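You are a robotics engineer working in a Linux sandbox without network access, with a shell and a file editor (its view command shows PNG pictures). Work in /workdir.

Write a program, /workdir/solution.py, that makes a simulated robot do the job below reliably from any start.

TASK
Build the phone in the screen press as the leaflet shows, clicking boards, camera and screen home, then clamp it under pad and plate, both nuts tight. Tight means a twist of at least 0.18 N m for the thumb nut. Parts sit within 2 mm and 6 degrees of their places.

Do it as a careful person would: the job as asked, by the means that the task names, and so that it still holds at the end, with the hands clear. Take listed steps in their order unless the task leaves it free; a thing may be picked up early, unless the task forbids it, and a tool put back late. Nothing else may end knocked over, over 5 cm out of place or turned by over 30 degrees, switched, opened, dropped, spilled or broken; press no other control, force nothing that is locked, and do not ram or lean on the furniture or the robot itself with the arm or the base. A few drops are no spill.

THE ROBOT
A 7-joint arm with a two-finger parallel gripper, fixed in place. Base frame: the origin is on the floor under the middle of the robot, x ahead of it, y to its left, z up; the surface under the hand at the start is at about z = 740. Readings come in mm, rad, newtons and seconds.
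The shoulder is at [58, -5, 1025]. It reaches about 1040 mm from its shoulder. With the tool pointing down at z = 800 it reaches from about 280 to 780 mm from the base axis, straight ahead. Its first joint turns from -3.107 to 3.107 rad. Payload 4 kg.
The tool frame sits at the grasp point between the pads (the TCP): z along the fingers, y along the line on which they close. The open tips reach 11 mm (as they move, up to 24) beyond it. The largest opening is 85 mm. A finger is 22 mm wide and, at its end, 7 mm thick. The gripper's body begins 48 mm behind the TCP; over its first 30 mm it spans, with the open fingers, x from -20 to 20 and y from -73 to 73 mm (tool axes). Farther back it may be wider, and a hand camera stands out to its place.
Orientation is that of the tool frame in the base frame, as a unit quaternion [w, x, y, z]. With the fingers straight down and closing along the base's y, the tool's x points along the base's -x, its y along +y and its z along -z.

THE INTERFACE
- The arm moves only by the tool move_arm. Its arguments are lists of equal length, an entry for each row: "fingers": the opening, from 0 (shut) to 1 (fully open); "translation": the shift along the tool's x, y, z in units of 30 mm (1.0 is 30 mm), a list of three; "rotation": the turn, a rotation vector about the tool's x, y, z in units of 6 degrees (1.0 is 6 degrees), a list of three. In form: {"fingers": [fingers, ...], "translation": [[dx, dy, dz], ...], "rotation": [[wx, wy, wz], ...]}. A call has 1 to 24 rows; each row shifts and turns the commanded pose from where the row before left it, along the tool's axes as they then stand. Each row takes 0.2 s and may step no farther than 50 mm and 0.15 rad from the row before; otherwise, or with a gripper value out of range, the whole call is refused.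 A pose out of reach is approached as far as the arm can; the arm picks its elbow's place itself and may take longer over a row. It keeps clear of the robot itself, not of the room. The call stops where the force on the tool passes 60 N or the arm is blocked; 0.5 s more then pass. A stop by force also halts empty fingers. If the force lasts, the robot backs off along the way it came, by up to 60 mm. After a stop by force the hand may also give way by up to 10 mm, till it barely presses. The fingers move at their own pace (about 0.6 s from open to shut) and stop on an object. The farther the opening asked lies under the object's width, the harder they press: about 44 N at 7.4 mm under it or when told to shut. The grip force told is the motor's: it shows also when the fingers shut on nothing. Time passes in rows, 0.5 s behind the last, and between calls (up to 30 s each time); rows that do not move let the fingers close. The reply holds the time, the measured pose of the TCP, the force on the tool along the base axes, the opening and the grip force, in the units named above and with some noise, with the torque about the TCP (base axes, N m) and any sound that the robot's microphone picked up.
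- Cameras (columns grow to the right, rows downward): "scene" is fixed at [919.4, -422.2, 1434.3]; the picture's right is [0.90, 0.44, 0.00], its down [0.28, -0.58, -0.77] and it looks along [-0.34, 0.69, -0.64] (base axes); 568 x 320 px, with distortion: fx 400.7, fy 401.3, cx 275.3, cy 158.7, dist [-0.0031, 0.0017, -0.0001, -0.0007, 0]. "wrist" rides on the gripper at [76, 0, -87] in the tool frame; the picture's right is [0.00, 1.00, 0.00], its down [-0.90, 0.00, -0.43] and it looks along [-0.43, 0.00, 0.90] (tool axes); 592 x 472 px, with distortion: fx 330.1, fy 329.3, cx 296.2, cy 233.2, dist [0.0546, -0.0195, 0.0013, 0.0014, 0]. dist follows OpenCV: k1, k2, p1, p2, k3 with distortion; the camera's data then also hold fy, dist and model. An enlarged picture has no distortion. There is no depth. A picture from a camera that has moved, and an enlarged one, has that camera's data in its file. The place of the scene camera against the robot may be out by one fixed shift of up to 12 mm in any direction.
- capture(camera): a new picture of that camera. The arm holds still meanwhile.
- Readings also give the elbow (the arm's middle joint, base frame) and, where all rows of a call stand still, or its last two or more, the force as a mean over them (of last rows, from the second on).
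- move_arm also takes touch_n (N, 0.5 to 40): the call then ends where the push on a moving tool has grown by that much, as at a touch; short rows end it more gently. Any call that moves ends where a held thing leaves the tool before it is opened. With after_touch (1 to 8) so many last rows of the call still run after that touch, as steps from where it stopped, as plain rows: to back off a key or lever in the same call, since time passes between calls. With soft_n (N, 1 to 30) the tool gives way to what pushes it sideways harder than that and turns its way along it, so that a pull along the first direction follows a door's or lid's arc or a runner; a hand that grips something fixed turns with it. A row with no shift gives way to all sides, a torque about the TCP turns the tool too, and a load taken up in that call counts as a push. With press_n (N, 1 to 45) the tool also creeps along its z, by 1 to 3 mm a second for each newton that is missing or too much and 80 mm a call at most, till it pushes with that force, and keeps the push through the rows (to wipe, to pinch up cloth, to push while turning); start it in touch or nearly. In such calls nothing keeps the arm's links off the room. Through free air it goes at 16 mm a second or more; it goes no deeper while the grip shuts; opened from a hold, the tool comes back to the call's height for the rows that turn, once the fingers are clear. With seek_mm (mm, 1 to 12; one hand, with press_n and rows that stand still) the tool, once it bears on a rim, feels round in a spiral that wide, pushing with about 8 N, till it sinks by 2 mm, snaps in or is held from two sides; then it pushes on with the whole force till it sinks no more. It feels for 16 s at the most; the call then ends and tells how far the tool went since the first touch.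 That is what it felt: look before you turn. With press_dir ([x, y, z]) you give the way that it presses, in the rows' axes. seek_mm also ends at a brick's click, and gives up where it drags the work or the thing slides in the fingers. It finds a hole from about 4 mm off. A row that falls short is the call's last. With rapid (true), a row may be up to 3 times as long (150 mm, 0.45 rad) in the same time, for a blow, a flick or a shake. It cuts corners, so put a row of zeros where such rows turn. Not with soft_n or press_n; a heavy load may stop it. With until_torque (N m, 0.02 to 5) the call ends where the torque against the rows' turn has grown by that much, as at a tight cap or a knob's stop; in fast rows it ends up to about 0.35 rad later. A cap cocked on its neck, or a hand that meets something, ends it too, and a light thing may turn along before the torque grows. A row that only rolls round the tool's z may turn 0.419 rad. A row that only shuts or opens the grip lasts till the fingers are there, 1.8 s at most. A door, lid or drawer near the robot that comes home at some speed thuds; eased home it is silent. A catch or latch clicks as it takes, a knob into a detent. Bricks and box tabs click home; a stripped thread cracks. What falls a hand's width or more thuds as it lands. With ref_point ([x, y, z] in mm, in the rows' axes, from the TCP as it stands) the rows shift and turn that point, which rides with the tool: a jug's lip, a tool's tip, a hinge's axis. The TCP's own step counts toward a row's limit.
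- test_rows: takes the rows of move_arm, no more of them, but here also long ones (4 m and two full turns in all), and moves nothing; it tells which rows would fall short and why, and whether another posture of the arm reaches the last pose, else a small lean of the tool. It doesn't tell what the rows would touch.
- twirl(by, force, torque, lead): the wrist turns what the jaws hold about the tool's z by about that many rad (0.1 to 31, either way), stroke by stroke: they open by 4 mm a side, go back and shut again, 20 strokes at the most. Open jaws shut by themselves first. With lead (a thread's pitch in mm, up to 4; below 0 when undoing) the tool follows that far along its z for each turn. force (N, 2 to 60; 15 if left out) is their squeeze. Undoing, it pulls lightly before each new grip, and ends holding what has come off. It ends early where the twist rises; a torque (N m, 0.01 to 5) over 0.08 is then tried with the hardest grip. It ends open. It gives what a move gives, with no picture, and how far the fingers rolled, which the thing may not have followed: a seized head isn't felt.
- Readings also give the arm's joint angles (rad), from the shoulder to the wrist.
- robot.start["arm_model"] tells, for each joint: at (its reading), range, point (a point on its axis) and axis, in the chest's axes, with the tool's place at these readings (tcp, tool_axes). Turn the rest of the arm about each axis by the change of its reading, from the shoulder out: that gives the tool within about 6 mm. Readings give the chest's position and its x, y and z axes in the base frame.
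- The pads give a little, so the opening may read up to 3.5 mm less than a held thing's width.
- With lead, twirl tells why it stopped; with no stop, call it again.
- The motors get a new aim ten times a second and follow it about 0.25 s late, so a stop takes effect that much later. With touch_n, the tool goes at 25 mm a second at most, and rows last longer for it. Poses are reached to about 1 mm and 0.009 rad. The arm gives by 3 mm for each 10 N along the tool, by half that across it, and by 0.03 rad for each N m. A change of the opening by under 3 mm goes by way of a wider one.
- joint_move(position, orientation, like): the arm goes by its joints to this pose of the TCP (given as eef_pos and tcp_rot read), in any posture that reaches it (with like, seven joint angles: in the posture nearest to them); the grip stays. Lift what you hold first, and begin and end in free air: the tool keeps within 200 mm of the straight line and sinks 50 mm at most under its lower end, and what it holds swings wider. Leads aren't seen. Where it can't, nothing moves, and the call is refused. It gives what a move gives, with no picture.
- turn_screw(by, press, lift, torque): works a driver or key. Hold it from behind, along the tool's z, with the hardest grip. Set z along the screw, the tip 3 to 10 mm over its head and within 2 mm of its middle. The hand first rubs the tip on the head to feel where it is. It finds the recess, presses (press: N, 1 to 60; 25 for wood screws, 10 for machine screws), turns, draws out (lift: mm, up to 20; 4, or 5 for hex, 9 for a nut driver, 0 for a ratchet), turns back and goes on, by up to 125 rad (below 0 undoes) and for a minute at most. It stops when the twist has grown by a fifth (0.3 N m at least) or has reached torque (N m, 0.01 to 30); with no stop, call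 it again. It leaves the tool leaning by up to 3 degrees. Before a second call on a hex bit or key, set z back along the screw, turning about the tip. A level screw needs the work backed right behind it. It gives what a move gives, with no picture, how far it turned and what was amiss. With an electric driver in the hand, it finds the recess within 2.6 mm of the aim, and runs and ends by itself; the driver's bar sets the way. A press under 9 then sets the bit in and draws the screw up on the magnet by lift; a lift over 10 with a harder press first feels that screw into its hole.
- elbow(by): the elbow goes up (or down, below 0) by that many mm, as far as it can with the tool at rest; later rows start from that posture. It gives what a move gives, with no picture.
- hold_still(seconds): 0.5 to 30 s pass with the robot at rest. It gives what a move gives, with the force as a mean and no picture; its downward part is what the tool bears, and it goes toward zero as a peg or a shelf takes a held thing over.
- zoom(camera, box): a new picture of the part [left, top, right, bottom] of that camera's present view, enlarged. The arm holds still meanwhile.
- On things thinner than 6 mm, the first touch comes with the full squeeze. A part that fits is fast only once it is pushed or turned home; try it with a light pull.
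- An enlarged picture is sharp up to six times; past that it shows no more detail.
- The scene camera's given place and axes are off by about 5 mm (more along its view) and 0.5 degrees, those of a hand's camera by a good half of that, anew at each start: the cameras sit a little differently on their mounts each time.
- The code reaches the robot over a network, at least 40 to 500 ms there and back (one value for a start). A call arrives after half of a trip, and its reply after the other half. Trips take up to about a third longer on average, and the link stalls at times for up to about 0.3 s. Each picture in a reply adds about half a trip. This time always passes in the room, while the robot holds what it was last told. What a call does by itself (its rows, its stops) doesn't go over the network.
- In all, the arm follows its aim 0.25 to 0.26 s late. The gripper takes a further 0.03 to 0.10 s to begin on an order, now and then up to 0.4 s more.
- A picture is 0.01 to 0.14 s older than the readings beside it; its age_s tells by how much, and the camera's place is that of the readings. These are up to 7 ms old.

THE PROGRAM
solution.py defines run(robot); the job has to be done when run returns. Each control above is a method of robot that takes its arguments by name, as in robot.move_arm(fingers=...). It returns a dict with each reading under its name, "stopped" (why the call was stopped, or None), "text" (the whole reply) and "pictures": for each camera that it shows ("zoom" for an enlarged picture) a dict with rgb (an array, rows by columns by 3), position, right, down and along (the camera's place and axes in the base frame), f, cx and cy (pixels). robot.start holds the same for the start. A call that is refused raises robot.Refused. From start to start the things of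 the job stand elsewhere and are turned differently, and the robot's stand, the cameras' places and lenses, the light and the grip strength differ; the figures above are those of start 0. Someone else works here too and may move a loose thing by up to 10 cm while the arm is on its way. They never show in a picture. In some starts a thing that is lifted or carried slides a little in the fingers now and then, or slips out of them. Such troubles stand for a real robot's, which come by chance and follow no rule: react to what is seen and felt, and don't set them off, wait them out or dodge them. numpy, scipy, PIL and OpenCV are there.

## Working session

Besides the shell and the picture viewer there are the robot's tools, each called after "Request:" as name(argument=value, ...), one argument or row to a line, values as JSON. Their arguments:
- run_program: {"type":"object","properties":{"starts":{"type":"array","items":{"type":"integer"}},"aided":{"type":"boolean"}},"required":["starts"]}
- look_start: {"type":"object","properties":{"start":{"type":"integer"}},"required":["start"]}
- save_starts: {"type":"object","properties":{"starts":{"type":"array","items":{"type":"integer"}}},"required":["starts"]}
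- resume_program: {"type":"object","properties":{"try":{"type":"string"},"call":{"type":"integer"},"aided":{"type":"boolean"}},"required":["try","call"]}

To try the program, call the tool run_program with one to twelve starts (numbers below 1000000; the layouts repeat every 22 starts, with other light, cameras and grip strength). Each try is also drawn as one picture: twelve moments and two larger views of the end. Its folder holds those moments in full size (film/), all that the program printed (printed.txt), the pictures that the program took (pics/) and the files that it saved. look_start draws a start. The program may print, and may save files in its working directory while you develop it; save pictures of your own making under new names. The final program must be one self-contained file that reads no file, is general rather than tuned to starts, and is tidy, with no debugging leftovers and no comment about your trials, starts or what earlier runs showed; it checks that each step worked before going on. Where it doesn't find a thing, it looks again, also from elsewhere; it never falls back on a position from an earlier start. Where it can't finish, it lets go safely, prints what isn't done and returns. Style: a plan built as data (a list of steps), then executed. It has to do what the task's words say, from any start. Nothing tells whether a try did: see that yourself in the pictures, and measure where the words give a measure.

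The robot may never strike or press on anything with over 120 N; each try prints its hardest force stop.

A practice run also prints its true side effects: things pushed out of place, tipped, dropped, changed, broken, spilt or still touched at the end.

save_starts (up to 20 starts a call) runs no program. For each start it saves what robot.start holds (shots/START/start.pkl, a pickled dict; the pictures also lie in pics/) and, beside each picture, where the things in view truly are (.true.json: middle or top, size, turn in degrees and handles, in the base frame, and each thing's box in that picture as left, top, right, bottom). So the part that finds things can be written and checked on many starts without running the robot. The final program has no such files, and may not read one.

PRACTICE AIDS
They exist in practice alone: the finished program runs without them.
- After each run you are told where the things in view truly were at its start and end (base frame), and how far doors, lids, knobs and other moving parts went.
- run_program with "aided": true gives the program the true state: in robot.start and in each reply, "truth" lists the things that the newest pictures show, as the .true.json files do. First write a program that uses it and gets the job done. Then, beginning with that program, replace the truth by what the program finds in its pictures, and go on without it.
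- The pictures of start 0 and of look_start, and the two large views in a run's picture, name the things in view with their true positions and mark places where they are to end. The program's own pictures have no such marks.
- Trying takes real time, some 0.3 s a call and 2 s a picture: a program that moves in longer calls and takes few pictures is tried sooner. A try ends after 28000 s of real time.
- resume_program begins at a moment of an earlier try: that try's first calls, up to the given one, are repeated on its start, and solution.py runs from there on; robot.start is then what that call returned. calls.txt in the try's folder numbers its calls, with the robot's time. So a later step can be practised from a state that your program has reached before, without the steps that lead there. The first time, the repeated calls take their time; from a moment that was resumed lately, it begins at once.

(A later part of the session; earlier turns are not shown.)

```bash
cd /workdir && cat src/50_bench.py src/60_finder.py
```

```text
# --------------------------------------------------------------------- bench

NOMINAL_TABLE = 740.0
PRESS_ON_BOARD = shift(0, 40, BOARD_THICKNESS)
EASY_REACH = 720.0


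@dataclass(eq=False)
class Thing:
    """A thing as last seen.

    `model` is the side of it that is up. `grounded`: it lies level on something
    whose height is known. `fitted`: it is in its place. `doubted`: it was missed
    when the hand came for it. `tumbled`: it may have turned over. `missed_at`:
    where it was seen but could not be picked up.
    """
    name: str
    model: Model
    pose: np.ndarray = None
    grounded: bool = False
    fitted: bool = False
    doubted: bool = False
    tumbled: bool = False
    missed_at: tuple = ()

    @property
    def middle(self):
        return self.model.middle(self.pose)

    @property
    def sides(self):
        """The sides that may be up, its face first."""
        return [MODELS[self.name.rstrip(" 12")], *OTHER_SIDES.get(self.name, ())]

    @property
    def face_up(self):
        return self.model is self.sides[0]


class Bench:
    """Where everything was last seen."""

    def __init__(self, names):
        self.things = {name: Thing(name, MODELS[name.rstrip(" 12")]) for name in ("press", *names)}
        self.press = self.things["press"]
        self.press.fitted = True
        self.board = self.leaflet = None

    def known(self, *without):
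        return [thing for thing in self.things.values() if thing.pose is not None and thing not in without]

    def relief(self, *without):
        boxes = [MODELS["board"].top(self.board), self.leaflet]
        boxes += [(self.board @ shift(x, y, BOARD_THICKNESS + height), half) for (x, y), half, height in BLOCKS.values()]
        if self.press not in without:
            boxes += [top_box(self.press.pose, xs, ys, BRACKET_TOP) for xs, ys in BRACKETS]
            boxes += [(self.press.pose @ shift(side * STUD_X, 0, STUD_TOP), (4, 4)) for side in (1, -1)]
        return Relief(self.board[2, 3], boxes + [box for thing in self.known(*without) for box in thing.model.tops(thing.pose)])

    def higher(self, thing, pose):
        """The things that would hide parts of it, if it lay there."""
        return [other for other in self.known(thing) if other.middle[2] > thing.model.middle(pose)[2] + 1]

    def lying_on(self, thing):
        top = Relief(-math.inf, [thing.model.top(thing.pose)])
        return [other for other in self.known(thing)
                if -4.5 < top.clearance(carry(other.pose, other.model.hull(4)), -0.5) < 8]

    def free_spots(self, thing):
        """Level poses on the board with room for the thing, the roomy and handy ones first."""
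        cell = 4.0
        xs, ys = (np.arange(-half, half + 1, cell) for half in MODELS["board"].size[:2] / 2)
        grid = carry(self.board, corners(xs, ys, [BOARD_THICKNESS]))
        taken = abs(self.relief(thing).heights(grid, cell / 2) - grid[:, 2]) > 0.5
        spots = []
        for yaw, border, penalty in [(yaw, *room) for yaw in (0, 90) for room in ((38, 0), (24, 60), (13, 220), (4, 500))]:
            size = (thing.model.size[:2] + 2 * border)[::-1 if yaw == 0 else 1]
            blocked = cv2.dilate(taken.reshape(len(xs), -1).astype(np.uint8),
                                 np.ones(tuple(np.ceil(size[::-1] / cell).astype(int) | 1), np.uint8),
                                 borderType=cv2.BORDER_CONSTANT, borderValue=1)
            for point in grid[blocked.ravel() == 0]:
                far = max(np.linalg.norm(flat(point)) - EASY_REACH, 0)
                spots.append((penalty + np.linalg.norm(point - thing.middle) + 6 * far, yaw, point))
        chosen = []
        for _, yaw, point in sorted(spots, key=lambda spot: spot[0]):
            if len(chosen) < 24 and all(yaw != other or np.linalg.norm(point - place) > 25 for other, place in chosen):
                chosen.append((yaw, point))
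        return [level_pose(point, yaw_of(self.board) + yaw) for yaw, point in chosen]


class Eyes:
    """Aims the hand camera and takes its pictures."""

    def __init__(self, robot, arm, bench):
        self.robot, self.arm, self.bench = robot, arm, bench
        self.lens = View(robot.start["pictures"]["wrist"])
        self.camera = inverse(arm.pose) @ self.lens.told
        self.frame = np.array(self.lens.rgb.shape[1::-1])
        self.mount = np.eye(4)
        self.gains = np.ones(3)

    def pixels(self, tool, points):
        self.lens.pose = tool @ self.camera @ self.mount
        return self.lens.project(np.asarray(points, float))

    def snap(self, points=None):
        """A picture, enlarged so that it just holds the points."""
        if points is None:
            reply = self.robot.capture(camera="wrist")
        else:
            pixels = np.clip(self.pixels(self.arm.pose, points), 0, self.frame)
            half = self.frame / 2 * np.clip((np.ptp(pixels, axis=0) / self.frame).max(), 1 / 5, 0.95)
            middle = np.clip((pixels.min(axis=0) + pixels.max(axis=0)) / 2, half, self.frame - half)
            box = np.r_[middle - half, middle + half].astype(int).tolist()
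            reply = self.robot.zoom(camera="wrist", box=box)
        view = View(reply["pictures"]["wrist" if points is None else "zoom"], self.mount, self.gains)
        self.arm.pose = view.told @ inverse(self.camera)
        self.arm.listen(reply)
        for box in finger_boxes(self.arm.gap) + [PALM]:
            view.hide(self.arm.pose, box, 0.4)
        return view

    def tool_for(self, eye, yaw, lean):
        tool = pointing_down(yaw) @ turn(Y, lean)
        return shift(*(eye - carry(tool, place_of(self.camera)))) @ tool

    def overview(self, eye, point):
        """A picture from high above all things, from as near to that place as the arm gets."""
        for pull in range(0, 330, 30):
            nearer = eye - pull * unit(flat(eye))
            sight = unit(point - nearer)
            lean = math.degrees(math.acos(self.camera[2, 2]) - math.acos(-sight[2]))
            tool = self.tool_for(nearer, heading_of(sight), lean)
            if self.arm.reaches(tool, 0):
                break
        self.arm.travel(tool, Relief(NOMINAL_TABLE + LEAFLET[1] - 30, []))
        return self.snap()

    def vantages(self, point, radius, prefer):
        """Two tool poses that show a disc from its left and right, turned as nearly like `prefer` as may be."""
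        radius, options = min(radius, 156), []
        for lean, ahead in itertools.product((0, 15, 30, 45, -15), (0.3, 0.0, -0.2, 0.55)):
            offsets = max(2.3 * radius, 170) * np.array([(ahead, 0.36, -1), (ahead, -0.36, -1)])
            tool = self.tool_for(carry(FLIP, offsets[0]), 0, lean)
            middle, *rim = self.pixels(tool, [(0, 0, 0), *circle(radius, 0, 12)])[:, 1] / self.frame[1]
            cost = 2 * abs(lean) + 90 * (0.3 - ahead) + 999 * (ahead > 0.3) + 600 * max(-min(rim), 0)
            options += [(cost + angle_between(pointing_down(yaw) @ turn(Y, lean), prefer), yaw, lean, offsets)
                        for yaw in yaw_of(prefer @ FLIP) + np.arange(0, 360, 15) if 0.18 < middle < 0.56]
        relief = self.bench.relief()
        hand, margins = hand_points(self.arm.gap)
        for _, yaw, lean, offsets in sorted(options, key=lambda option: option[0]):
            eyes = point + carry(pointing_down(yaw), offsets)
            poses = [self.tool_for(eye, yaw, lean) for eye in eyes]
            sights = np.vstack([np.linspace(point + Z * 12, eye, 30)[6:] for eye in eyes])
            if (all(self.arm.reaches(pose, 10) for pose in poses)
                    and all(relief.clearance(carry(pose, hand), margins + 8) > 10 for pose in poses)
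                    and relief.clearance(sights) > 0):
                return sorted(poses, key=lambda pose: np.linalg.norm(place_of(pose) - place_of(self.arm.aim)))
        raise Trouble("there is no place from which to look")

    def look(self, point, radius, aside=0.0):
        """Two enlarged pictures of a disc round the point; `aside` turns the camera from its usual heading."""
        if self.arm.opening < FULL_GAP:
            self.arm.open_clear(self.bench.relief())
        prefer = pointing_down(yaw_of(self.bench.board) - 90 + aside)
        views = []
        for pose in self.vantages(point, radius, prefer):
            self.arm.travel(pose, self.bench.relief())
            views.append(self.snap(point + circle(radius, 0, 12)))
        return views


# ------------------------------------------------------------------- finding

# Where the camera stands and what it looks at, in the job board's frame. The last two show the leaflet.
SURVEY = [((-430, 0, 450), (-230, 0, 0)), ((-170, 0, 450), (30, 0, 0)), ((90, -20, 450), (290, 0, 0)),
          ((-80, 0, 450), (-280, 0, 0)), ((330, -40, 450), (130, 0, 0)),
          ((280, -110, 450), (-20, 240, 100)), ((170, -110, 450), (-20, 240, 100))]
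SEARCH_AREA = (470, 270)
SURE, FAIR, CLEAR = 0.3, 0.45, 0.6
UNSEEN = (None, 0.0, None, None)


def facing_away(pose):
    """The level pose of the press or board that has its y away from the robot."""
    return level_pose(place_of(pose), yaw_of(pose) + 180 * (pose[:3, 1] @ flat(place_of(pose)) < 0))


def fit_level(model, pose, views, window):
    return fit(model, pose, views, window, 0.01, 0.01)


class Finder:
    """Finds things and keeps the bench up to date."""

    def __init__(self, robot, arm, bench, eyes):
        self.robot, self.arm, self.bench, self.eyes = robot, arm, bench, eyes

    def press_sightings(self):
        """Where the press seems to be: in the scene picture, then in pictures from above."""
        frames = [turn(Z, heading) @ shift(z=NOMINAL_TABLE) for heading in (20, 60, -20, -60, 100, -100)]
        from_above = (self.eyes.overview(*carry(frame, [(560, 130, 460), (560, -80, 0)])) for frame in frames)
        for view in itertools.chain([View(self.robot.capture(camera="scene")["pictures"]["scene"])], from_above):
            score, pose = scan(MODELS["press"], [view], shift(400, 0, NOMINAL_TABLE + BOARD_THICKNESS), 650, 1)[0]
            if score > 0.55:
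                yield facing_away(pose)

    def survey(self):
        """Find press, job board and leaflet; gives pictures of the whole bench."""
        bench, eyes = self.bench, self.eyes
        self.arm.set_gap(FULL_GAP)
        for guess in self.press_sightings():
            views = [eyes.overview(*carry(guess @ inverse(PRESS_ON_BOARD), station)) for station in SURVEY]
            eyes.gains = white_balance(views)
            for view in views:
                view.correct(eyes.mount, eyes.gains)
            pose, quality = best_of(locate(MODELS["press"], [views[1], views[k]], guess, 45) for k in (4, 6))
            note('press', desc(pose), 'q', quality, 'gains', eyes.gains)
            if quality > SURE:
                break
        else:
            raise Trouble("the press is nowhere to be seen")
        bench.press.pose = facing_away(pose)
        bench.board = bench.press.pose @ inverse(PRESS_ON_BOARD)
        points = textured_points(*views[-2:])
        points = points[(points[:, 2] > pose[2, 3] + 25) & (np.linalg.norm(points - place_of(pose), axis=1) < 600)]
        anywhere_behind = bench.board @ shift(0, 160, 0) @ turn(X, 60) @ shift(y=LEAFLET[1] / 2), (330, LEAFLET[1] / 2)
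        bench.leaflet = leaning_sheet(points, bench.board[2, 3]) or anywhere_behind
        note('leaflet', desc(inverse(bench.board) @ bench.leaflet[0]), bench.leaflet[1])
        return views[:-2]

    def feel_press(self):
        """The height of the press's top, by touch."""
        arm, press = self.arm, self.bench.press
        arm.set_gap(0)
        heights = []
        for x in (-25, 25):
            start = 18 if not heights else heights[0] - press.pose[2, 3] - PRESS_TOP + 6
            tool = press.pose @ shift(x, 0, PRESS_TOP + start + tip_depth(0)) @ pointing_down(-90)
            arm.travel(tool, self.bench.relief(), headroom=-10 if heights else 14)
            rest_force = arm.rest_force()
            if not arm.touch_down(36):
                raise Trouble("the press is not where it was seen")
            arm.bear(3, rest_force)
            heights.append(arm.tip()[2])
            arm.back_off(6)
        arm.rise(50)
        note('touch', np.array(heights))
        return np.mean(heights) if np.ptp(heights) < 1.5 else min(heights)

    def get_bearings(self):
        """Survey the bench, calibrate the hand camera on the press and look at every thing."""
        bench, eyes, press = self.bench, self.eyes, self.bench.press
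        survey = self.survey()
        views = [view for aside in (-90, 0, 90) for view in eyes.look(carry(press.pose, Z * PRESS_TOP), 100, aside)]
        press.pose[2, 3] = self.feel_press() - PRESS_TOP
        press.pose, eyes.mount = calibrate(press.model, press.pose, views)
        quality = fit_level(press.model, press.pose, views, 1)[1]
        note('press', desc(press.pose), 'q', quality, 'mount', place_of(eyes.mount), np.degrees(rotation_vector(eyes.mount)))
        if quality < 1.6 * SURE:
            eyes.mount = np.eye(4)
            raise Trouble("the hand camera could not be calibrated")
        for view in survey:
            view.correct(eyes.mount, eyes.gains)
        board = press.pose @ inverse(PRESS_ON_BOARD)
        starts = [(board, 4)] + [(pose, 14) for _, pose in scan(MODELS["board"], survey, board, 120, 2)]
        board, quality = best_of(fit_level(MODELS["board"], pose, survey, window) for pose, window in starts)
        bench.board = facing_away(board)
        note('board', desc(inverse(press.pose) @ bench.board), 'q', quality)
        missing = [thing for thing in bench.things.values()
                   if thing is not press and not self.adopt(thing, self.follow_up(thing, self.first_guesses(thing, survey)))]
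        for thing in missing:
            self.search(thing)

    def first_guesses(self, thing, survey):
        """What looks like the thing in the survey; for one too small for that, its block on the job board."""
        board, guesses = self.bench.board, []
        if thing.model.radius > 16:
            guesses += [pose for _, pose in scan(thing.model, survey, board @ shift(z=8), SEARCH_AREA, 6, 2.0)]
        if thing.name in BLOCKS:
            (x, y), _, height = BLOCKS[thing.name]
            guesses.insert(min(len(guesses), 2), board @ shift(x, y, BOARD_THICKNESS + height))
        return guesses

    def follow_up(self, thing, guesses):
        """Sightings from a close look at one guess after the other."""
        for guess in guesses:
            under_leaflet = Relief(0, [self.bench.leaflet]).heights(place_of(guess)[None])[0] > guess[2, 3] + 15
            if not under_leaflet and not self.taken(thing, guess):
                yield self.observe(thing, guess, 18)

    def taken(self, thing, pose):
        """Whether another thing is known to be just there."""
        return any(np.linalg.norm(other.middle - thing.model.middle(pose)) < 14
                   for other in self.bench.known(thing) if other.model is thing.model)

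    def identify(self, thing, views, guess, reach):
        """How the thing lies in those pictures: pose, quality and the side that is up."""
        face, *others = thing.sides
        pose, quality = locate(face, views, guess, reach)
        if isinstance(face, Nut):
            return pose, quality, face
        quality *= np.interp(credit(face, pose, views, None), (0, 1), (0 if thing.tumbled else 0.5, 1))
        if quality < CLEAR:
            pose, quality = best_of([(pose, quality), rummage(face, views, pose if quality > SURE else guess, reach)])
        if not (thing.tumbled and others):
            return pose, quality, face
        results = [(pose, quality * shows_marks(face, pose, views), face)]
        for side in others if results[0][1] < CLEAR else ():
            pose, quality = rummage(side, views, guess, reach, self.bench.relief(thing))
            results.append((pose, 1.1 * quality ** 2, side))
        return best_of(results)

    def observe(self, thing, guess, reach, aside=0.0):
        """A sighting from a close look: pose, quality, the side that is up and the pictures."""
        radius = thing.sides[0].radius
        try:
            views = self.eyes.look(thing.model.middle(guess), radius + reach + 2, aside)
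        except Trouble:
            return UNSEEN
        results = [(*self.identify(thing, views, guess, reach), views)]
        cover = [other for other in self.bench.higher(thing, results[0][0] if results[0][1] > SURE else guess)
                 if np.linalg.norm(other.middle - place_of(guess)) < radius + other.model.radius]
        if cover:
            views = [view.without(cover) for view in views]
            results.append((*self.identify(thing, views, guess, reach), views))
        pose, quality, side, views = best_of(results)
        note('  look', thing.name, 'q', quality, against_truth(replace(thing, model=side), pose), 'side' * thing.sides.index(side))
        if quality > SURE and np.linalg.norm(side.middle(pose) - thing.model.middle(guess)) > reach > 12:
            return self.observe(thing, pose, 12, aside)
        if thing.tumbled:
            quality *= 0.6 ** sum(np.linalg.norm(side.middle(pose) - place) < 6 for place in thing.missed_at)
        return UNSEEN if self.taken(thing, pose) else (pose, quality, side, views)

    def adopt(self, thing, sightings):
        """Take the best sighting for true, as soon as it convinces; tells whether one was good enough."""
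        best = UNSEEN
        for count, sighting in enumerate(sightings):
            best = best_of([best, sighting])
            if best[1] > max(SURE, CLEAR - count / 60 if thing.tumbled or thing.doubted else FAIR - count / 12):
                break
        pose, quality, side, views = best
        if quality > SURE:
            thing.model, thing.pose, thing.grounded = side, pose, False
            thing.tumbled &= not thing.face_up or quality < CLEAR
            self.ground(thing, views)
        return quality > SURE

    def ground(self, thing, views):
        """Set the pose level on what is under the thing, if the pictures agree."""
        level = level_pose(place_of(thing.pose), yaw_of(thing.pose))
        under = self.bench.relief(thing, *self.bench.higher(thing, thing.pose))
        heights = under.heights(carry(level, thing.model.hull(5) * 0.7))
        heights = np.unique(heights[abs(heights - level[2, 3]) < 6].round(2))
        if tilt_of(thing.pose) < 12 and 0 < len(heights) < 5:
            pose, level_quality = best_of(fit_level(thing.model, shift(z=z - level[2, 3]) @ level, views, 1.5)
                                          for z in heights)
            note('       level q', level_quality, 'dz', pose[2, 3] - level[2, 3], 'tilt', tilt_of(thing.pose), against_truth(thing, pose))
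            quality = fit(thing.model, thing.pose, views, 1.0)[1]
            close = tilt_of(thing.pose) < 4 and abs(pose[2, 3] - level[2, 3]) < 1.6
            if level_quality > (0.5 if close else 0.85) * quality:
                thing.pose, thing.grounded = pose, True

    def comb(self, thing, point):
        """Sightings from a search of the surroundings of a point."""
        try:
            views = self.eyes.look(point, 120 + thing.model.radius)
        except Trouble:
            return
        relief = self.bench.relief(thing)
        results = []
        for model, height in itertools.product(thing.sides[:1 + thing.tumbled], (8, BOARD_THICKNESS + PRESS_TOP + 4)):
            frame = level_pose((*point[:2], self.bench.board[2, 3] + height), yaw_of(self.bench.board))
            for score, guess in scan(model, views, frame, 125, 8, 1.5):
                if abs(relief.heights(place_of(guess)[None], 8)[0] - guess[2, 3]) < 22:
                    pose, quality = (guess, 1.0) if isinstance(model, Nut) else locate(model, views, guess, 10)
                    plain = model is not thing.sides[0]
                    results.append((quality * score * (0.3 + 0.4 * credit(model, pose, views, relief) if plain else 1), pose))
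        note('  comb', thing.name, [(round(q, 2), place_of(p).round()) for q, p in sorted(results, key=lambda r: -r[0])[:4]])
        yield from self.follow_up(thing, [pose for _, pose in sorted(results, key=lambda result: -result[0])[:4]])

    def search(self, thing):
        """Look where the thing was last seen, then round there, then all over the bench; tells whether it was found."""
        board = self.bench.board
        places = [carry(board, (x, y, BOARD_THICKNESS)) for x in (-360, -180, 0, 180, 360) for y in (-110, 90)]
        close = ()
        if (last := thing.pose) is not None:
            close = (self.observe(thing, last, *look) for look in ((10 if thing.grounded else 25, 0), (25, 70)))
            places = [place_of(last)] + sorted(places, key=lambda place: np.linalg.norm(place - place_of(last)))
        return self.adopt(thing, itertools.chain(close, *(self.comb(thing, place) for place in places)))

    def find(self, thing):
        if not self.search(thing):
            thing.tumbled, thing.missed_at = True, ()
            raise Trouble(f"the {thing.name} is nowhere to be seen")

    def review(self):
        """Measure the press and the housing anew; gives pictures of them."""
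        bench, press = self.bench, self.bench.press
        before, inside = press.pose, [thing for thing in bench.known(press) if thing.fitted]
        for aside in (0, 60, 0):
            views = self.eyes.look(carry(press.pose, Z * PRESS_TOP), 80, aside)
            pose, quality = fit_level(press.model, press.pose, [view.without(inside) for view in views], 4)
            note('  review press q', quality, difference(press.pose, pose) * (1, 1, 1, 57, 57, 57))
            if quality > 0.8 * SURE:
                break
            if aside:
                self.find(press)
                press.pose = facing_away(shift(z=before[2, 3] - press.pose[2, 3]) @ press.pose)
        else:
            raise Trouble("the press cannot be made out")
        press.pose = pose
        for thing in inside:
            thing.pose = pose @ inverse(before) @ thing.pose
        return views
```

```bash
cd /workdir && cat src/40_vision.py
```

```text
# -------------------------------------------------------------------- vision

# Hue with its tolerance (degrees), then the ranges of saturation and value.
COLOURS = {
    "blue": (203, 14, (0.4, 9), (0.15, 9)),
    "navy": (226, 14, (0.25, 9), (0.15, 9)),
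    "lilac": (225, 25, (0.13, 0.6), (0.3, 9)),
    "green": (140, 32, (0.3, 9), (0.1, 9)),
    "mint": (135, 45, (0.09, 0.5), (0.3, 9)),
    "lime": (78, 14, (0.45, 9), (0.25, 9)),
    "yellow": (51, 11, (0.45, 9), (0.3, 9)),
    "straw": (45, 18, (0.15, 9), (0.3, 9)),
    "gold": (43, 13, (0.27, 9), (0.15, 9)),
    "brass": (95, 68, (0.2, 9), (0.07, 9)),
    "orange": (29, 11, (0.4, 9), (0.3, 9)),
    "peach": (32, 18, (0.22, 0.75), (0.3, 9)),
    "red": (0, 18, (0.35, 9), (0.2, 9)),
    "pink": (0, 25, (0.15, 0.6), (0.3, 9)),
    "black": (0, 180, (-9, 9), (-9, 0.3)),
    "slate": (0, 180, (-9, 0.48), (-9, 0.55)),
    "pale": (0, 180, (-9, 0.27), (0.33, 9)),
}


def ramp(values, low, high, softness):
    return np.clip(0.5 + np.minimum(values - low, high - values) / softness, 0, 1)


def likeness(hsv, colour):
    hue, spread, saturations, values = COLOURS[colour]
    return (ramp(abs(wrap(hsv[..., 0] - hue)), -99, spread + (spread == 180) * 99, 10)
            * ramp(hsv[..., 1], *saturations, 0.12) * ramp(hsv[..., 2], *values, 0.16))


class View:
    """A picture with its camera, and with the parts of it that are hidden."""

    def __init__(self, picture, mount=np.eye(4), gains=np.ones(3)):
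        self.raw = picture["rgb"]
        self.focal = np.array([picture["f"], picture.get("fy", picture["f"])])
        self.centre = np.array([picture["cx"], picture["cy"]])
        self.distortion = np.array(picture.get("dist", np.zeros(5)), float)
        self.told = shift(*picture["position"])
        axes = np.array([picture["right"], picture["down"], picture["along"]]).T
        self.told[:3, :3] = Rotation.from_matrix(axes).as_matrix()
        self.open = np.ones(self.raw.shape[:2], np.float32)
        self.open[[0, -1]] = self.open[:, [0, -1]] = 0
        self.correct(mount, gains)

    def correct(self, mount, gains):
        """Allow for the way the camera sits on its mount and for its colour cast."""
        self.pose = self.told @ mount
        self.rgb = (self.raw * gains / 255).astype(np.float32)
        self.hsv = cv2.cvtColor(self.rgb, cv2.COLOR_RGB2HSV)
        self.maps = {}

    @property
    def eye(self):
        return self.pose[:3, 3]

    def project(self, points):
        local = (points - self.eye) @ self.pose[:3, :3]
        x, y = (local[..., k] / np.maximum(local[..., 2], 1.0) for k in (0, 1))
        k1, k2, p1, p2, _ = self.distortion
        r2 = np.minimum(x * x + y * y, 2.0)
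        radial = 1 + r2 * (k1 + r2 * k2)
        bent = np.stack([x * radial + 2 * p1 * x * y + p2 * (r2 + 2 * x * x),
                         y * radial + 2 * p2 * x * y + p1 * (r2 + 2 * y * y)], axis=-1)
        return bent * self.focal + self.centre

    def rays(self, pixels):
        bent = ((np.asarray(pixels, float) - self.centre) / self.focal).reshape(-1, 1, 2)
        straight = cv2.undistortPoints(bent, np.eye(3), self.distortion).reshape(-1, 2)
        return unit(np.c_[straight, np.ones(len(straight))] @ self.pose[:3, :3].T)

    def pixel_size(self, point):
        return float((point - self.eye) @ self.pose[:3, 2] / self.focal[0])

    def read(self, image, points):
        pixels = self.project(points).astype(np.float32)
        values = cv2.remap(image, pixels.reshape(len(pixels), -1, 2), None, cv2.INTER_LINEAR)
        return values.reshape(pixels.shape[:-1] + image.shape[2:])

    def colour(self, name):
        if name not in self.maps:
            self.maps[name] = likeness(self.hsv, name).astype(np.float32)
        return self.maps[name]

    def hide(self, pose, box, margin=0.8):
        """Blank out a box that stands between the camera and the work."""
        points = carry(pose, corners(*((low - margin, high + margin) for low, high in box)))
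        outline = cv2.convexHull(np.clip(self.project(points), -9e3, 9e3).round().astype(np.int32))
        cv2.fillConvexPoly(self.open, outline, 0.0)

    def without(self, things):
        """The same picture with those things blanked out."""
        other = copy.copy(self)
        other.open = self.open.copy()
        for thing in things:
            x, y, z = thing.model.size
            other.hide(thing.pose, ((-x / 2, x / 2), (-y / 2, y / 2), (z / 2, z)), 0.3)
        return other


def crossing(origins, rays):
    """The point nearest to all of the rays."""
    across = [np.eye(3) - np.outer(ray, ray) for ray in rays]
    return np.linalg.lstsq(sum(across), sum(a @ o for a, o in zip(across, origins)), rcond=None)[0]


def blend(agreements):
    return np.exp(np.mean([np.log(0.12 + 0.88 * value) for value in agreements], axis=0))


def colour_match(model, pose, view):
    """How well the picture has the model's colours where they belong."""
    if isinstance(model, Nut):
        return float(view.read(view.colour("brass"), carry(pose, circle(8, 11, 16))).mean())
    agreements = []
    for name, wanted, points in model.colours:
        points = carry(pose, points)
        shown = view.read(view.open, points) > 0.9
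        if shown.sum() > 2:
            share = view.read(view.colour(name), points)[shown].mean()
            agreements.append(share if wanted else 1 - share)
    return float(blend(agreements)) if agreements else 0.5


def scan(model, views, frame, reach, count, finest=1.0):
    """Level poses within `reach` of the frame whose colours suit the model, best first, with scores."""
    cell = max(finest, model.radius / 24)
    border = math.ceil(1.15 * (model.radius + 6) / cell) + 1
    nx, ny = np.ceil(np.broadcast_to(reach, 2) / cell).astype(int)
    xs, ys = np.meshgrid(*(np.arange(-n - border, n + border + 1) * cell for n in (nx, ny)))
    ground = carry(frame, np.dstack([xs, ys, np.full(xs.shape, model.size[2])]))
    period = 180 if model.symmetric else 360
    yaws = np.arange(0, 1 if isinstance(model, Nut) else period, np.clip(round(90 * cell / model.radius), 5, 15))
    yaws = wrap(yaws, period)
    scores, weights = np.zeros((len(yaws), 2 * ny + 1, 2 * nx + 1), np.float32), 0.02
    for view in views:
        shown = view.read(view.open, ground)
        layers = [view.read(view.colour(name), ground) for name, _, _ in model.colours]
        layers = [cv2.blur(layer if wanted else 1 - layer, (2, 2), anchor=(0, 0)) * shown + 0.2 * (1 - shown)
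                  for layer, (_, wanted, _) in zip(layers, model.colours)]
        weight = (cv2.blur(shown, (border, border)) * unit(view.eye - ground)[..., 2])[border:-border, border:-border] ** 4
        weights = weights + weight
        for score, yaw in zip(scores, yaws):
            agreements = []
            for layer, (_, _, points) in zip(layers, model.colours):
                cells = np.floor(carry(turn(Z, yaw), points)[:, :2] / cell).astype(int) + border
                agreements.append(sum(layer[j:j + 2 * ny + 1, i:i + 2 * nx + 1] for i, j in cells) / len(cells))
            parallax = np.ones((2 * int(5 / cell) + 1,) * 2) if len(views) > 1 else np.ones((1, 1))
            score += weight * cv2.blur(cv2.dilate(blend(agreements), parallax), parallax.shape)
    scores /= weights
    found = []
    apart = math.ceil(max(model.size[:2].min() / 2, 12 * (len(views) > 1)) / cell)
    for _ in range(count):
        k, j, i = np.unravel_index(scores.argmax(), scores.shape)
        found.append((float(scores[k, j, i]), frame @ level_pose(((i - nx) * cell, (j - ny) * cell, 0), yaws[k])))
        alike = abs(wrap(yaws - yaws[k], period)) < (50 if len(views) == 1 else 360)
        scores[alike, max(j - apart, 0):j + apart + 1, max(i - apart, 0):i + apart + 1] = 0
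    return found


def lengthwise(edges):
    return abs(edges["tangent"][:, 0]) > abs(edges["tangent"][:, 1])


def trace_edges(model, pose, view, window):
    """Find the model's edges in the picture, within `window` mm of where they are expected."""
    edges = model.edges_seen_from(carry(inverse(pose), view.eye), window)
    if not len(edges["point"]):
        return None
    points = carry(pose, edges["point"])
    tangents, normals = (edges[key] @ pose[:3, :3].T for key in ("tangent", "normal"))
    step = max(window / 9, 0.5 * view.pixel_size(place_of(pose)))
    across = np.arange(-math.ceil(window / step) - 2, math.ceil(window / step) + 3) * step
    along = edges["length"][:, None] * np.array([-0.3, 0, 0.3])
    grid = (points[:, None, None] + along[:, :, None, None] * tangents[:, None, None]
            + across[:, None] * normals[:, None, None])
    shown = view.read(view.open, grid)[:, :, 2:-2].min(axis=(1, 2)) > 0.9
    profile = view.read(view.rgb, grid).mean(axis=1) ** 0.7
    slope = profile[:, 2:] - profile[:, :-2]
    strength = np.linalg.norm(slope, axis=2)
    strength[slope.sum(axis=2) * edges["contrast"][:, None] > 0] *= 0.15
    inner = across[1:-1]
    peaks = (strength[:, 1:-1] >= strength[:, :-2]) & (strength[:, 1:-1] >= strength[:, 2:])
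    liking = np.sqrt(strength[:, 1:-1]) * np.exp(-0.5 * (inner[1:-1] / (0.75 * max(window, step))) ** 2) * peaks
    best, row = liking.argmax(axis=1) + 1, np.arange(len(points))
    low, peak, high = (strength[row, best + k] for k in (-1, 0, 1))
    offset = inner[best] + step * np.clip(0.5 * (low - high) / np.minimum(low - 2 * peak + high, -1e-6), -0.5, 0.5)
    planes = unit(np.cross(points + offset[:, None] * normals - view.eye, tangents))
    traced = dict(point=points, plane=planes, miss=((points - view.eye) * planes).sum(axis=1),
                  weight=np.clip((peak * (liking.max(axis=1) > 0) - 0.012) / 0.05, 0, 1), lengthwise=lengthwise(edges))
    return {key: value[shown] for key, value in traced.items()} if shown.any() else None


def trace_all(model, pose, views, window):
    traces = [traced for view in views if (traced := trace_edges(model, pose, view, window))]
    return {key: np.concatenate([one[key] for one in traces]) for key in traces[0]} if traces else None


def quality_of(model, pose, views, tolerance):
    """From 0 to 1: how well the pictures bear out the model's colours and its edges, lengthwise and across."""
    traced = trace_all(model, pose, views, 3 * tolerance)
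    if not traced:
        return 0.0
    hits = traced["weight"] * np.exp(-(traced["miss"] / tolerance) ** 2)
    shares = [hits[traced["lengthwise"] == way].sum() / max((traced["lengthwise"] == way).sum(),
                                                            0.2 * (lengthwise(model.edges) == way).sum() * len(views))
              for way in (True, False)]
    sharpness = 2 * shares[0] * shares[1] / max(sum(shares), 1e-6)
    return float(sharpness * math.sqrt(max(colour_match(model, pose, view) for view in views)))


def motion_rows(traced, pivot):
    return np.c_[traced["plane"], np.cross(traced["point"] - pivot, traced["plane"])]


def robust_step(rows, misses, weights, scale, stiffness, pull):
    """A least-squares step that gives little weight to outliers."""
    step = np.zeros(rows.shape[1])
    for _ in range(4):
        trust = weights / (1 + ((misses + rows @ step) / scale) ** 2) ** 2 / scale ** 2
        normal = (rows * trust[:, None]).T @ rows + np.diag(stiffness)
        step = -np.linalg.solve(normal, rows.T @ (trust * misses) + stiffness * pull)
    return step


def fit(model, start, views, window=3.0, z_slack=5.0, tilt_slack=8.0):
    """Move the model until its edges lie on those in the pictures; gives pose and quality."""
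    stiffness = 4 / np.array([5, 5, z_slack, math.radians(tilt_slack), math.radians(tilt_slack), 0.2]) ** 2
    finest = max(0.55, 1.6 * min(view.pixel_size(place_of(start)) for view in views))
    pose = start
    for size in np.r_[window, np.geomspace(max(window, finest), finest, 6), finest]:
        traced = trace_all(model, pose, views, size)
        if not traced:
            return start, 0.0
        pose = nudged(pose, robust_step(motion_rows(traced, place_of(pose)), traced["miss"], traced["weight"],
                                        size * 0.55, stiffness, difference(start, pose)))
    return pose, quality_of(model, pose, views, 0.6 * finest)


def best_of(results):
    return max(results, key=lambda result: result[1])


def calibrate(model, pose, views):
    """Find how the camera really sits on its mount, from views of a level thing of known height."""
    marks = model.edges["point"][::6]
    sightings = [view.project(carry(locate(model, [view], pose, 22)[0], marks)) for view in views]

    def misses(guess):
        for view in views:
            view.pose = view.told @ shift(*guess[3:6]) @ spin(guess[6:] / 200)
        points = carry(pose @ level_pose((*guess[:2], 0), guess[2]), marks)
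        return np.ravel([view.project(points) - seen for view, seen in zip(views, sightings)])

    best = least_squares(misses, np.zeros(9), loss="soft_l1").x
    pose, mount = pose @ level_pose((*best[:2], 0), best[2]), shift(*best[3:6]) @ spin(best[6:] / 200)
    stiffness = 1 / np.array([99, 99, 1e-3, 1e-5, 1e-5, 9, 9, 9, 9, 0.1, 0.1, 0.1]) ** 2
    for size in (3, 2, 1.5, 1.2, 1, 1, 1):
        rows, traces = [], []
        for view in views:
            view.pose = view.told @ mount
            if traced := trace_edges(model, pose, view, size):
                of_camera = motion_rows(traced, view.eye).reshape(-1, 3) @ view.pose[:3, :3]
                rows.append(np.c_[motion_rows(traced, place_of(pose)), -of_camera.reshape(-1, 6)])
                traces.append(traced)
        step = robust_step(np.vstack(rows), *(np.concatenate([t[key] for t in traces]) for key in ("miss", "weight")),
                           size * 0.5, stiffness, np.zeros(12))
        pose, mount = nudged(pose, step[:6]), mount @ shift(*step[6:9]) @ spin(step[9:])
    return pose, mount


def sightings(model, views, frame, reach):
    """Scored poses, parallel to the frame, that the colours in the pictures suggest."""
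    found = [scan(model, [view], frame, reach, 2) for view in views]
    paired = []
    for choice in itertools.product(*found):
        first = choice[0][1]
        if all(abs(wrap(angle_between(first, pose), 180 if model.symmetric else 360)) < 25 for _, pose in choice):
            tops = [carry(pose, Z * model.size[2]) for _, pose in choice]
            top = crossing([view.eye for view in views], [unit(top - view.eye) for top, view in zip(tops, views)])
            if len(views) > 1 and abs(top[2] - tops[0][2]) < 45:
                paired.append((np.mean([score for score, _ in choice]) + 0.05, shift(*(top - tops[0])) @ first))
    return paired + [one[0] for one in found]


def search_window(model):
    return float(np.clip(model.radius / 7, 2.0, 5.0))


def locate(model, views, guess, reach):
    """The best pose of a more or less level thing within `reach` of the guess, with its quality."""
    if isinstance(model, Nut):
        return locate_nut(model, views, guess, reach)
    starts = [guess] + [pose for _, pose in sightings(model, views, level_pose(place_of(guess), yaw_of(guess)), reach)]
    pose, quality = best_of(fit(model, start, views, search_window(model), 20, 20) for start in starts)
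    sight = np.mean([view.eye for view in views], axis=0) - place_of(pose)
    rises = (0, 4, -4, 8, -8) if quality < 0.65 else ()
    starts = [pose] + [level_pose(place_of(pose) + sight * rise / sight[2], yaw_of(pose)) for rise in rises]
    return best_of([(pose, quality)] + [fit(model, start, views, 0.6 * search_window(model), 20, 20) for start in starts])


def credit(model, pose, views, support):
    """From 0 to 1: whether all the model's colours show; a plain one also has to rest on the support."""
    shares = []
    for name, wanted, points in model.colours:
        points = carry(pose, points)
        shown = [(view, view.read(view.open, points) > 0.9) for view in views]
        seen = [view.read(view.colour(name), points)[part].mean() for view, part in shown if part.mean() > 0.3]
        if wanted and (seen or support):
            shares.append(max(seen, default=0.0))
    if not shares or tilt_of(pose) > (62 if model.size[1] > model.size[2] else 35):
        return 0.0
    if support is None:
        return float(np.clip((sorted(shares)[len(shares) // 5] - 0.1) / 0.4, 0.02, 1))
    gap = support.clearance(carry(pose, model.hull(4)), -1)
    return float(np.clip((min(shares) - 0.45) / 0.35, 0.02, 1) * np.clip(min(gap + 4, 8 - gap) / 2, 0.02, 1))


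SLANTS = [turn(Z, heading) @ turn(Y, tilt) @ turn(Z, -heading)
          for tilt, step in ((0, 360), (25, 60), (45, 40)) for heading in range(0, 360, step)]


def rummage(model, views, guess, reach, support=None):
    """A slower search, for a thing that may lie aslant or among clutter; gives pose and quality."""
    dice, results = np.random.default_rng(0), []

    def consider(start, window):
        pose, quality = fit(model, start, views, window, 20, 20)
        twins = [k for k, (other, _) in enumerate(results)
                 if np.linalg.norm(place_of(other) - place_of(pose)) < 1.5 and angle_between(other, pose) < 4]
        results.append(best_of([(pose, quality * credit(model, pose, views, support))]
                               + [results.pop(k) for k in twins[::-1]]))
        results.sort(key=lambda result: -result[1])

    def jostled(pose):
        sight = unit(views[dice.integers(len(views))].eye - place_of(pose))
        steps = [np.r_[sight * dice.normal(0, 5), 0, 0, 0],
                 np.r_[dice.normal(0, 2 + model.radius / 20, 2), 0, 0, 0, dice.normal(0, 0.1)],
                 np.r_[0, 0, 0, dice.normal(0, 0.2, 2), 0]]
        return nudged(pose, dice.permutation(steps)[:dice.integers(1, 3)].sum(axis=0))

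    window, frame = search_window(model), level_pose(place_of(guess), yaw_of(guess))
    consider(guess, window)
    for slants, rounds, enough in ((SLANTS[:1], 40, 0.62), (SLANTS, 80, 0)):
        seen = [one for slant in slants for one in sightings(model, views, frame @ slant, reach)]
        for _, start in sorted(seen, key=lambda one: -one[0])[:30]:
            consider(start, window)
        for _ in range(rounds):
            if results[0][1] < 0.8:
                consider(jostled(results[int(dice.exponential(1.5)) % len(results)][0]), window * dice.uniform(0.5, 1.2))
        if results[0][1] > enough:
            break
    return results[0]


def shows_marks(model, pose, views):
    """Whether the lines across a part's face show, which its back lacks."""
    traced = trace_all(Model(model.size, model.faces[1:]), pose, views, 1.0)
    hits = (traced["weight"] * np.exp(-(traced["miss"] / 0.4) ** 2))[~traced["lengthwise"]] if traced else ()
    return len(hits) > 0 and np.mean(hits) > 0.2


def shadow(nut, pose, view, scale):
    """The outline that a nut would have in the picture, made smaller by `scale`."""
    mask = np.zeros(view.open[::scale, ::scale].shape, np.uint8)
    for drum in nut.drums():
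        pixels = np.clip(view.project(carry(pose, drum)) / scale, -999, 999)
        cv2.fillConvexPoly(mask, cv2.convexHull((pixels * 8).astype(np.int32)), 1, shift=3)
    return mask.astype(np.float32)


def locate_nut(nut, views, guess, reach):
    """Try the nut's outline every way up on the brass in the pictures, then fit its edges."""
    scale, blobs = 4, []
    for view in views:
        brass = cv2.blur(view.colour("brass") * view.open, (scale, scale))[::scale, ::scale] > 0.5
        count, labels, stats, middles = cv2.connectedComponentsWithStats(
            cv2.morphologyEx(brass.astype(np.uint8), cv2.MORPH_OPEN, np.ones((3, 3))))
        pixel = scale * view.pixel_size(nut.middle(guess))
        away = np.linalg.norm(middles - view.project(nut.middle(guess)) / scale, axis=1) * pixel
        fitting = [k for k in range(1, count) if stats[k, 4] * pixel ** 2 > 150 and away[k] < reach + 12]
        if not fitting:
            return guess, 0.0
        blobs.append((labels == min(fitting, key=away.__getitem__)).astype(np.float32))

    def middle_of(masks):
        moments = [cv2.moments(mask) for mask in masks]
        pixels = [scale * np.array([m["m10"], m["m01"]]) / max(m["m00"], 1) for m in moments]
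        return crossing([view.eye for view in views], [view.rays(pixel)[0] for view, pixel in zip(views, pixels)])

    def overlap(pose):
        shares = []
        for view, blob in zip(views, blobs):
            mask = shadow(nut, pose, view, scale) * view.open[::scale, ::scale]
            shares.append((mask * blob).sum() / np.maximum(mask, blob).sum())
        return max(float(np.mean(shares)), 0.01)

    def placed(tilt, heading):
        pose = shift(*middle) @ turn(Z, heading) @ turn(Y, tilt) @ shift(z=-10)
        return shift(*(middle - middle_of([shadow(nut, pose, view, scale) for view in views]))) @ pose

    middle = middle_of(blobs)
    leaning = [placed(tilt, heading) for tilt in (25, 50, 70, 90, 125) for heading in range(0, 360, 15)]
    starts = [placed(0, 0), placed(180, 0)] + sorted(leaning, key=overlap)[-5:]
    results = [fit(nut, fit(nut, start, views, 2.5, 5, 25)[0], views, 1.2, 5, 25) for start in starts]
    pose, quality = best_of((pose, quality * overlap(pose)) for pose, quality in results)
    return level_pose(place_of(pose), heading_of(pose[:3, 2])) @ turn(Y, tilt_of(pose)), quality / overlap(pose) ** 0.5


def white_balance(views):
    """Gains that make the bench's greys grey."""
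    pixels = np.vstack([view.raw[::4, ::4].reshape(-1, 3) for view in views]).astype(float)
    low, high = pixels.min(axis=1), pixels.max(axis=1)
    greys = pixels[(low > 60) & (high < 245) & (low > 0.62 * high)]
    return 1 / np.median(greys / greys.mean(axis=1, keepdims=True), axis=0) if len(greys) > 200 else np.ones(3)


def textured_points(first, second):
    """Points of print that both pictures show."""
    sift, features = cv2.SIFT_create(contrastThreshold=0.025), []
    for view in (first, second):
        grey = (np.clip(view.rgb.mean(axis=2), 0, 1) * 255).astype(np.uint8)
        keys, descriptors = sift.detectAndCompute(grey, (view.open > 0.9).astype(np.uint8))
        if len(keys) < 2:
            return np.zeros((0, 3))
        features.append((view.rays([key.pt for key in keys]), descriptors))
    points = []
    for best, next_best in cv2.BFMatcher().knnMatch(features[0][1], features[1][1], k=2):
        rays = features[0][0][best.queryIdx], features[1][0][best.trainIdx]
        point = crossing([first.eye, second.eye], rays)
        if best.distance < 0.8 * next_best.distance and np.linalg.norm(np.cross(point - first.eye, rays[0])) < 2:
            points.append(point)
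    return np.reshape(points, (-1, 3))


def leaning_sheet(points, table):
    """The leaflet as a box of the relief, wide enough for wherever its edges may be, or None."""
    dice, members = np.random.default_rng(0), np.zeros(0)
    for _ in range(300 if len(points) > 15 else 0):
        a, b, c = dice.choice(points, 3, replace=False)
        normal = unit(np.cross(b - a, c - a))
        near = points[abs((points - a) @ normal) < 5]
        if 0.15 < abs(normal[2]) < 0.8 and len(near) > len(members):
            members = near
    if len(members) < 15:
        return None
    normal = np.linalg.svd(members - members.mean(axis=0))[2][2]
    normal *= np.sign(normal[2])
    frame = level_pose(members.mean(axis=0), heading_of(normal) + 90) @ spin(X * math.acos(normal[2]))
    left, right = np.percentile(carry(inverse(frame), members)[:, 0], (1, 99))
    width, length = LEAFLET
    foot = (table - frame[2, 3]) / frame[2, 1]
    half_width = max(width - (right - left) / 2, width / 2)
    return frame @ shift((left + right) / 2, foot + length / 2, 4), (half_width, length / 2 + 8)
```

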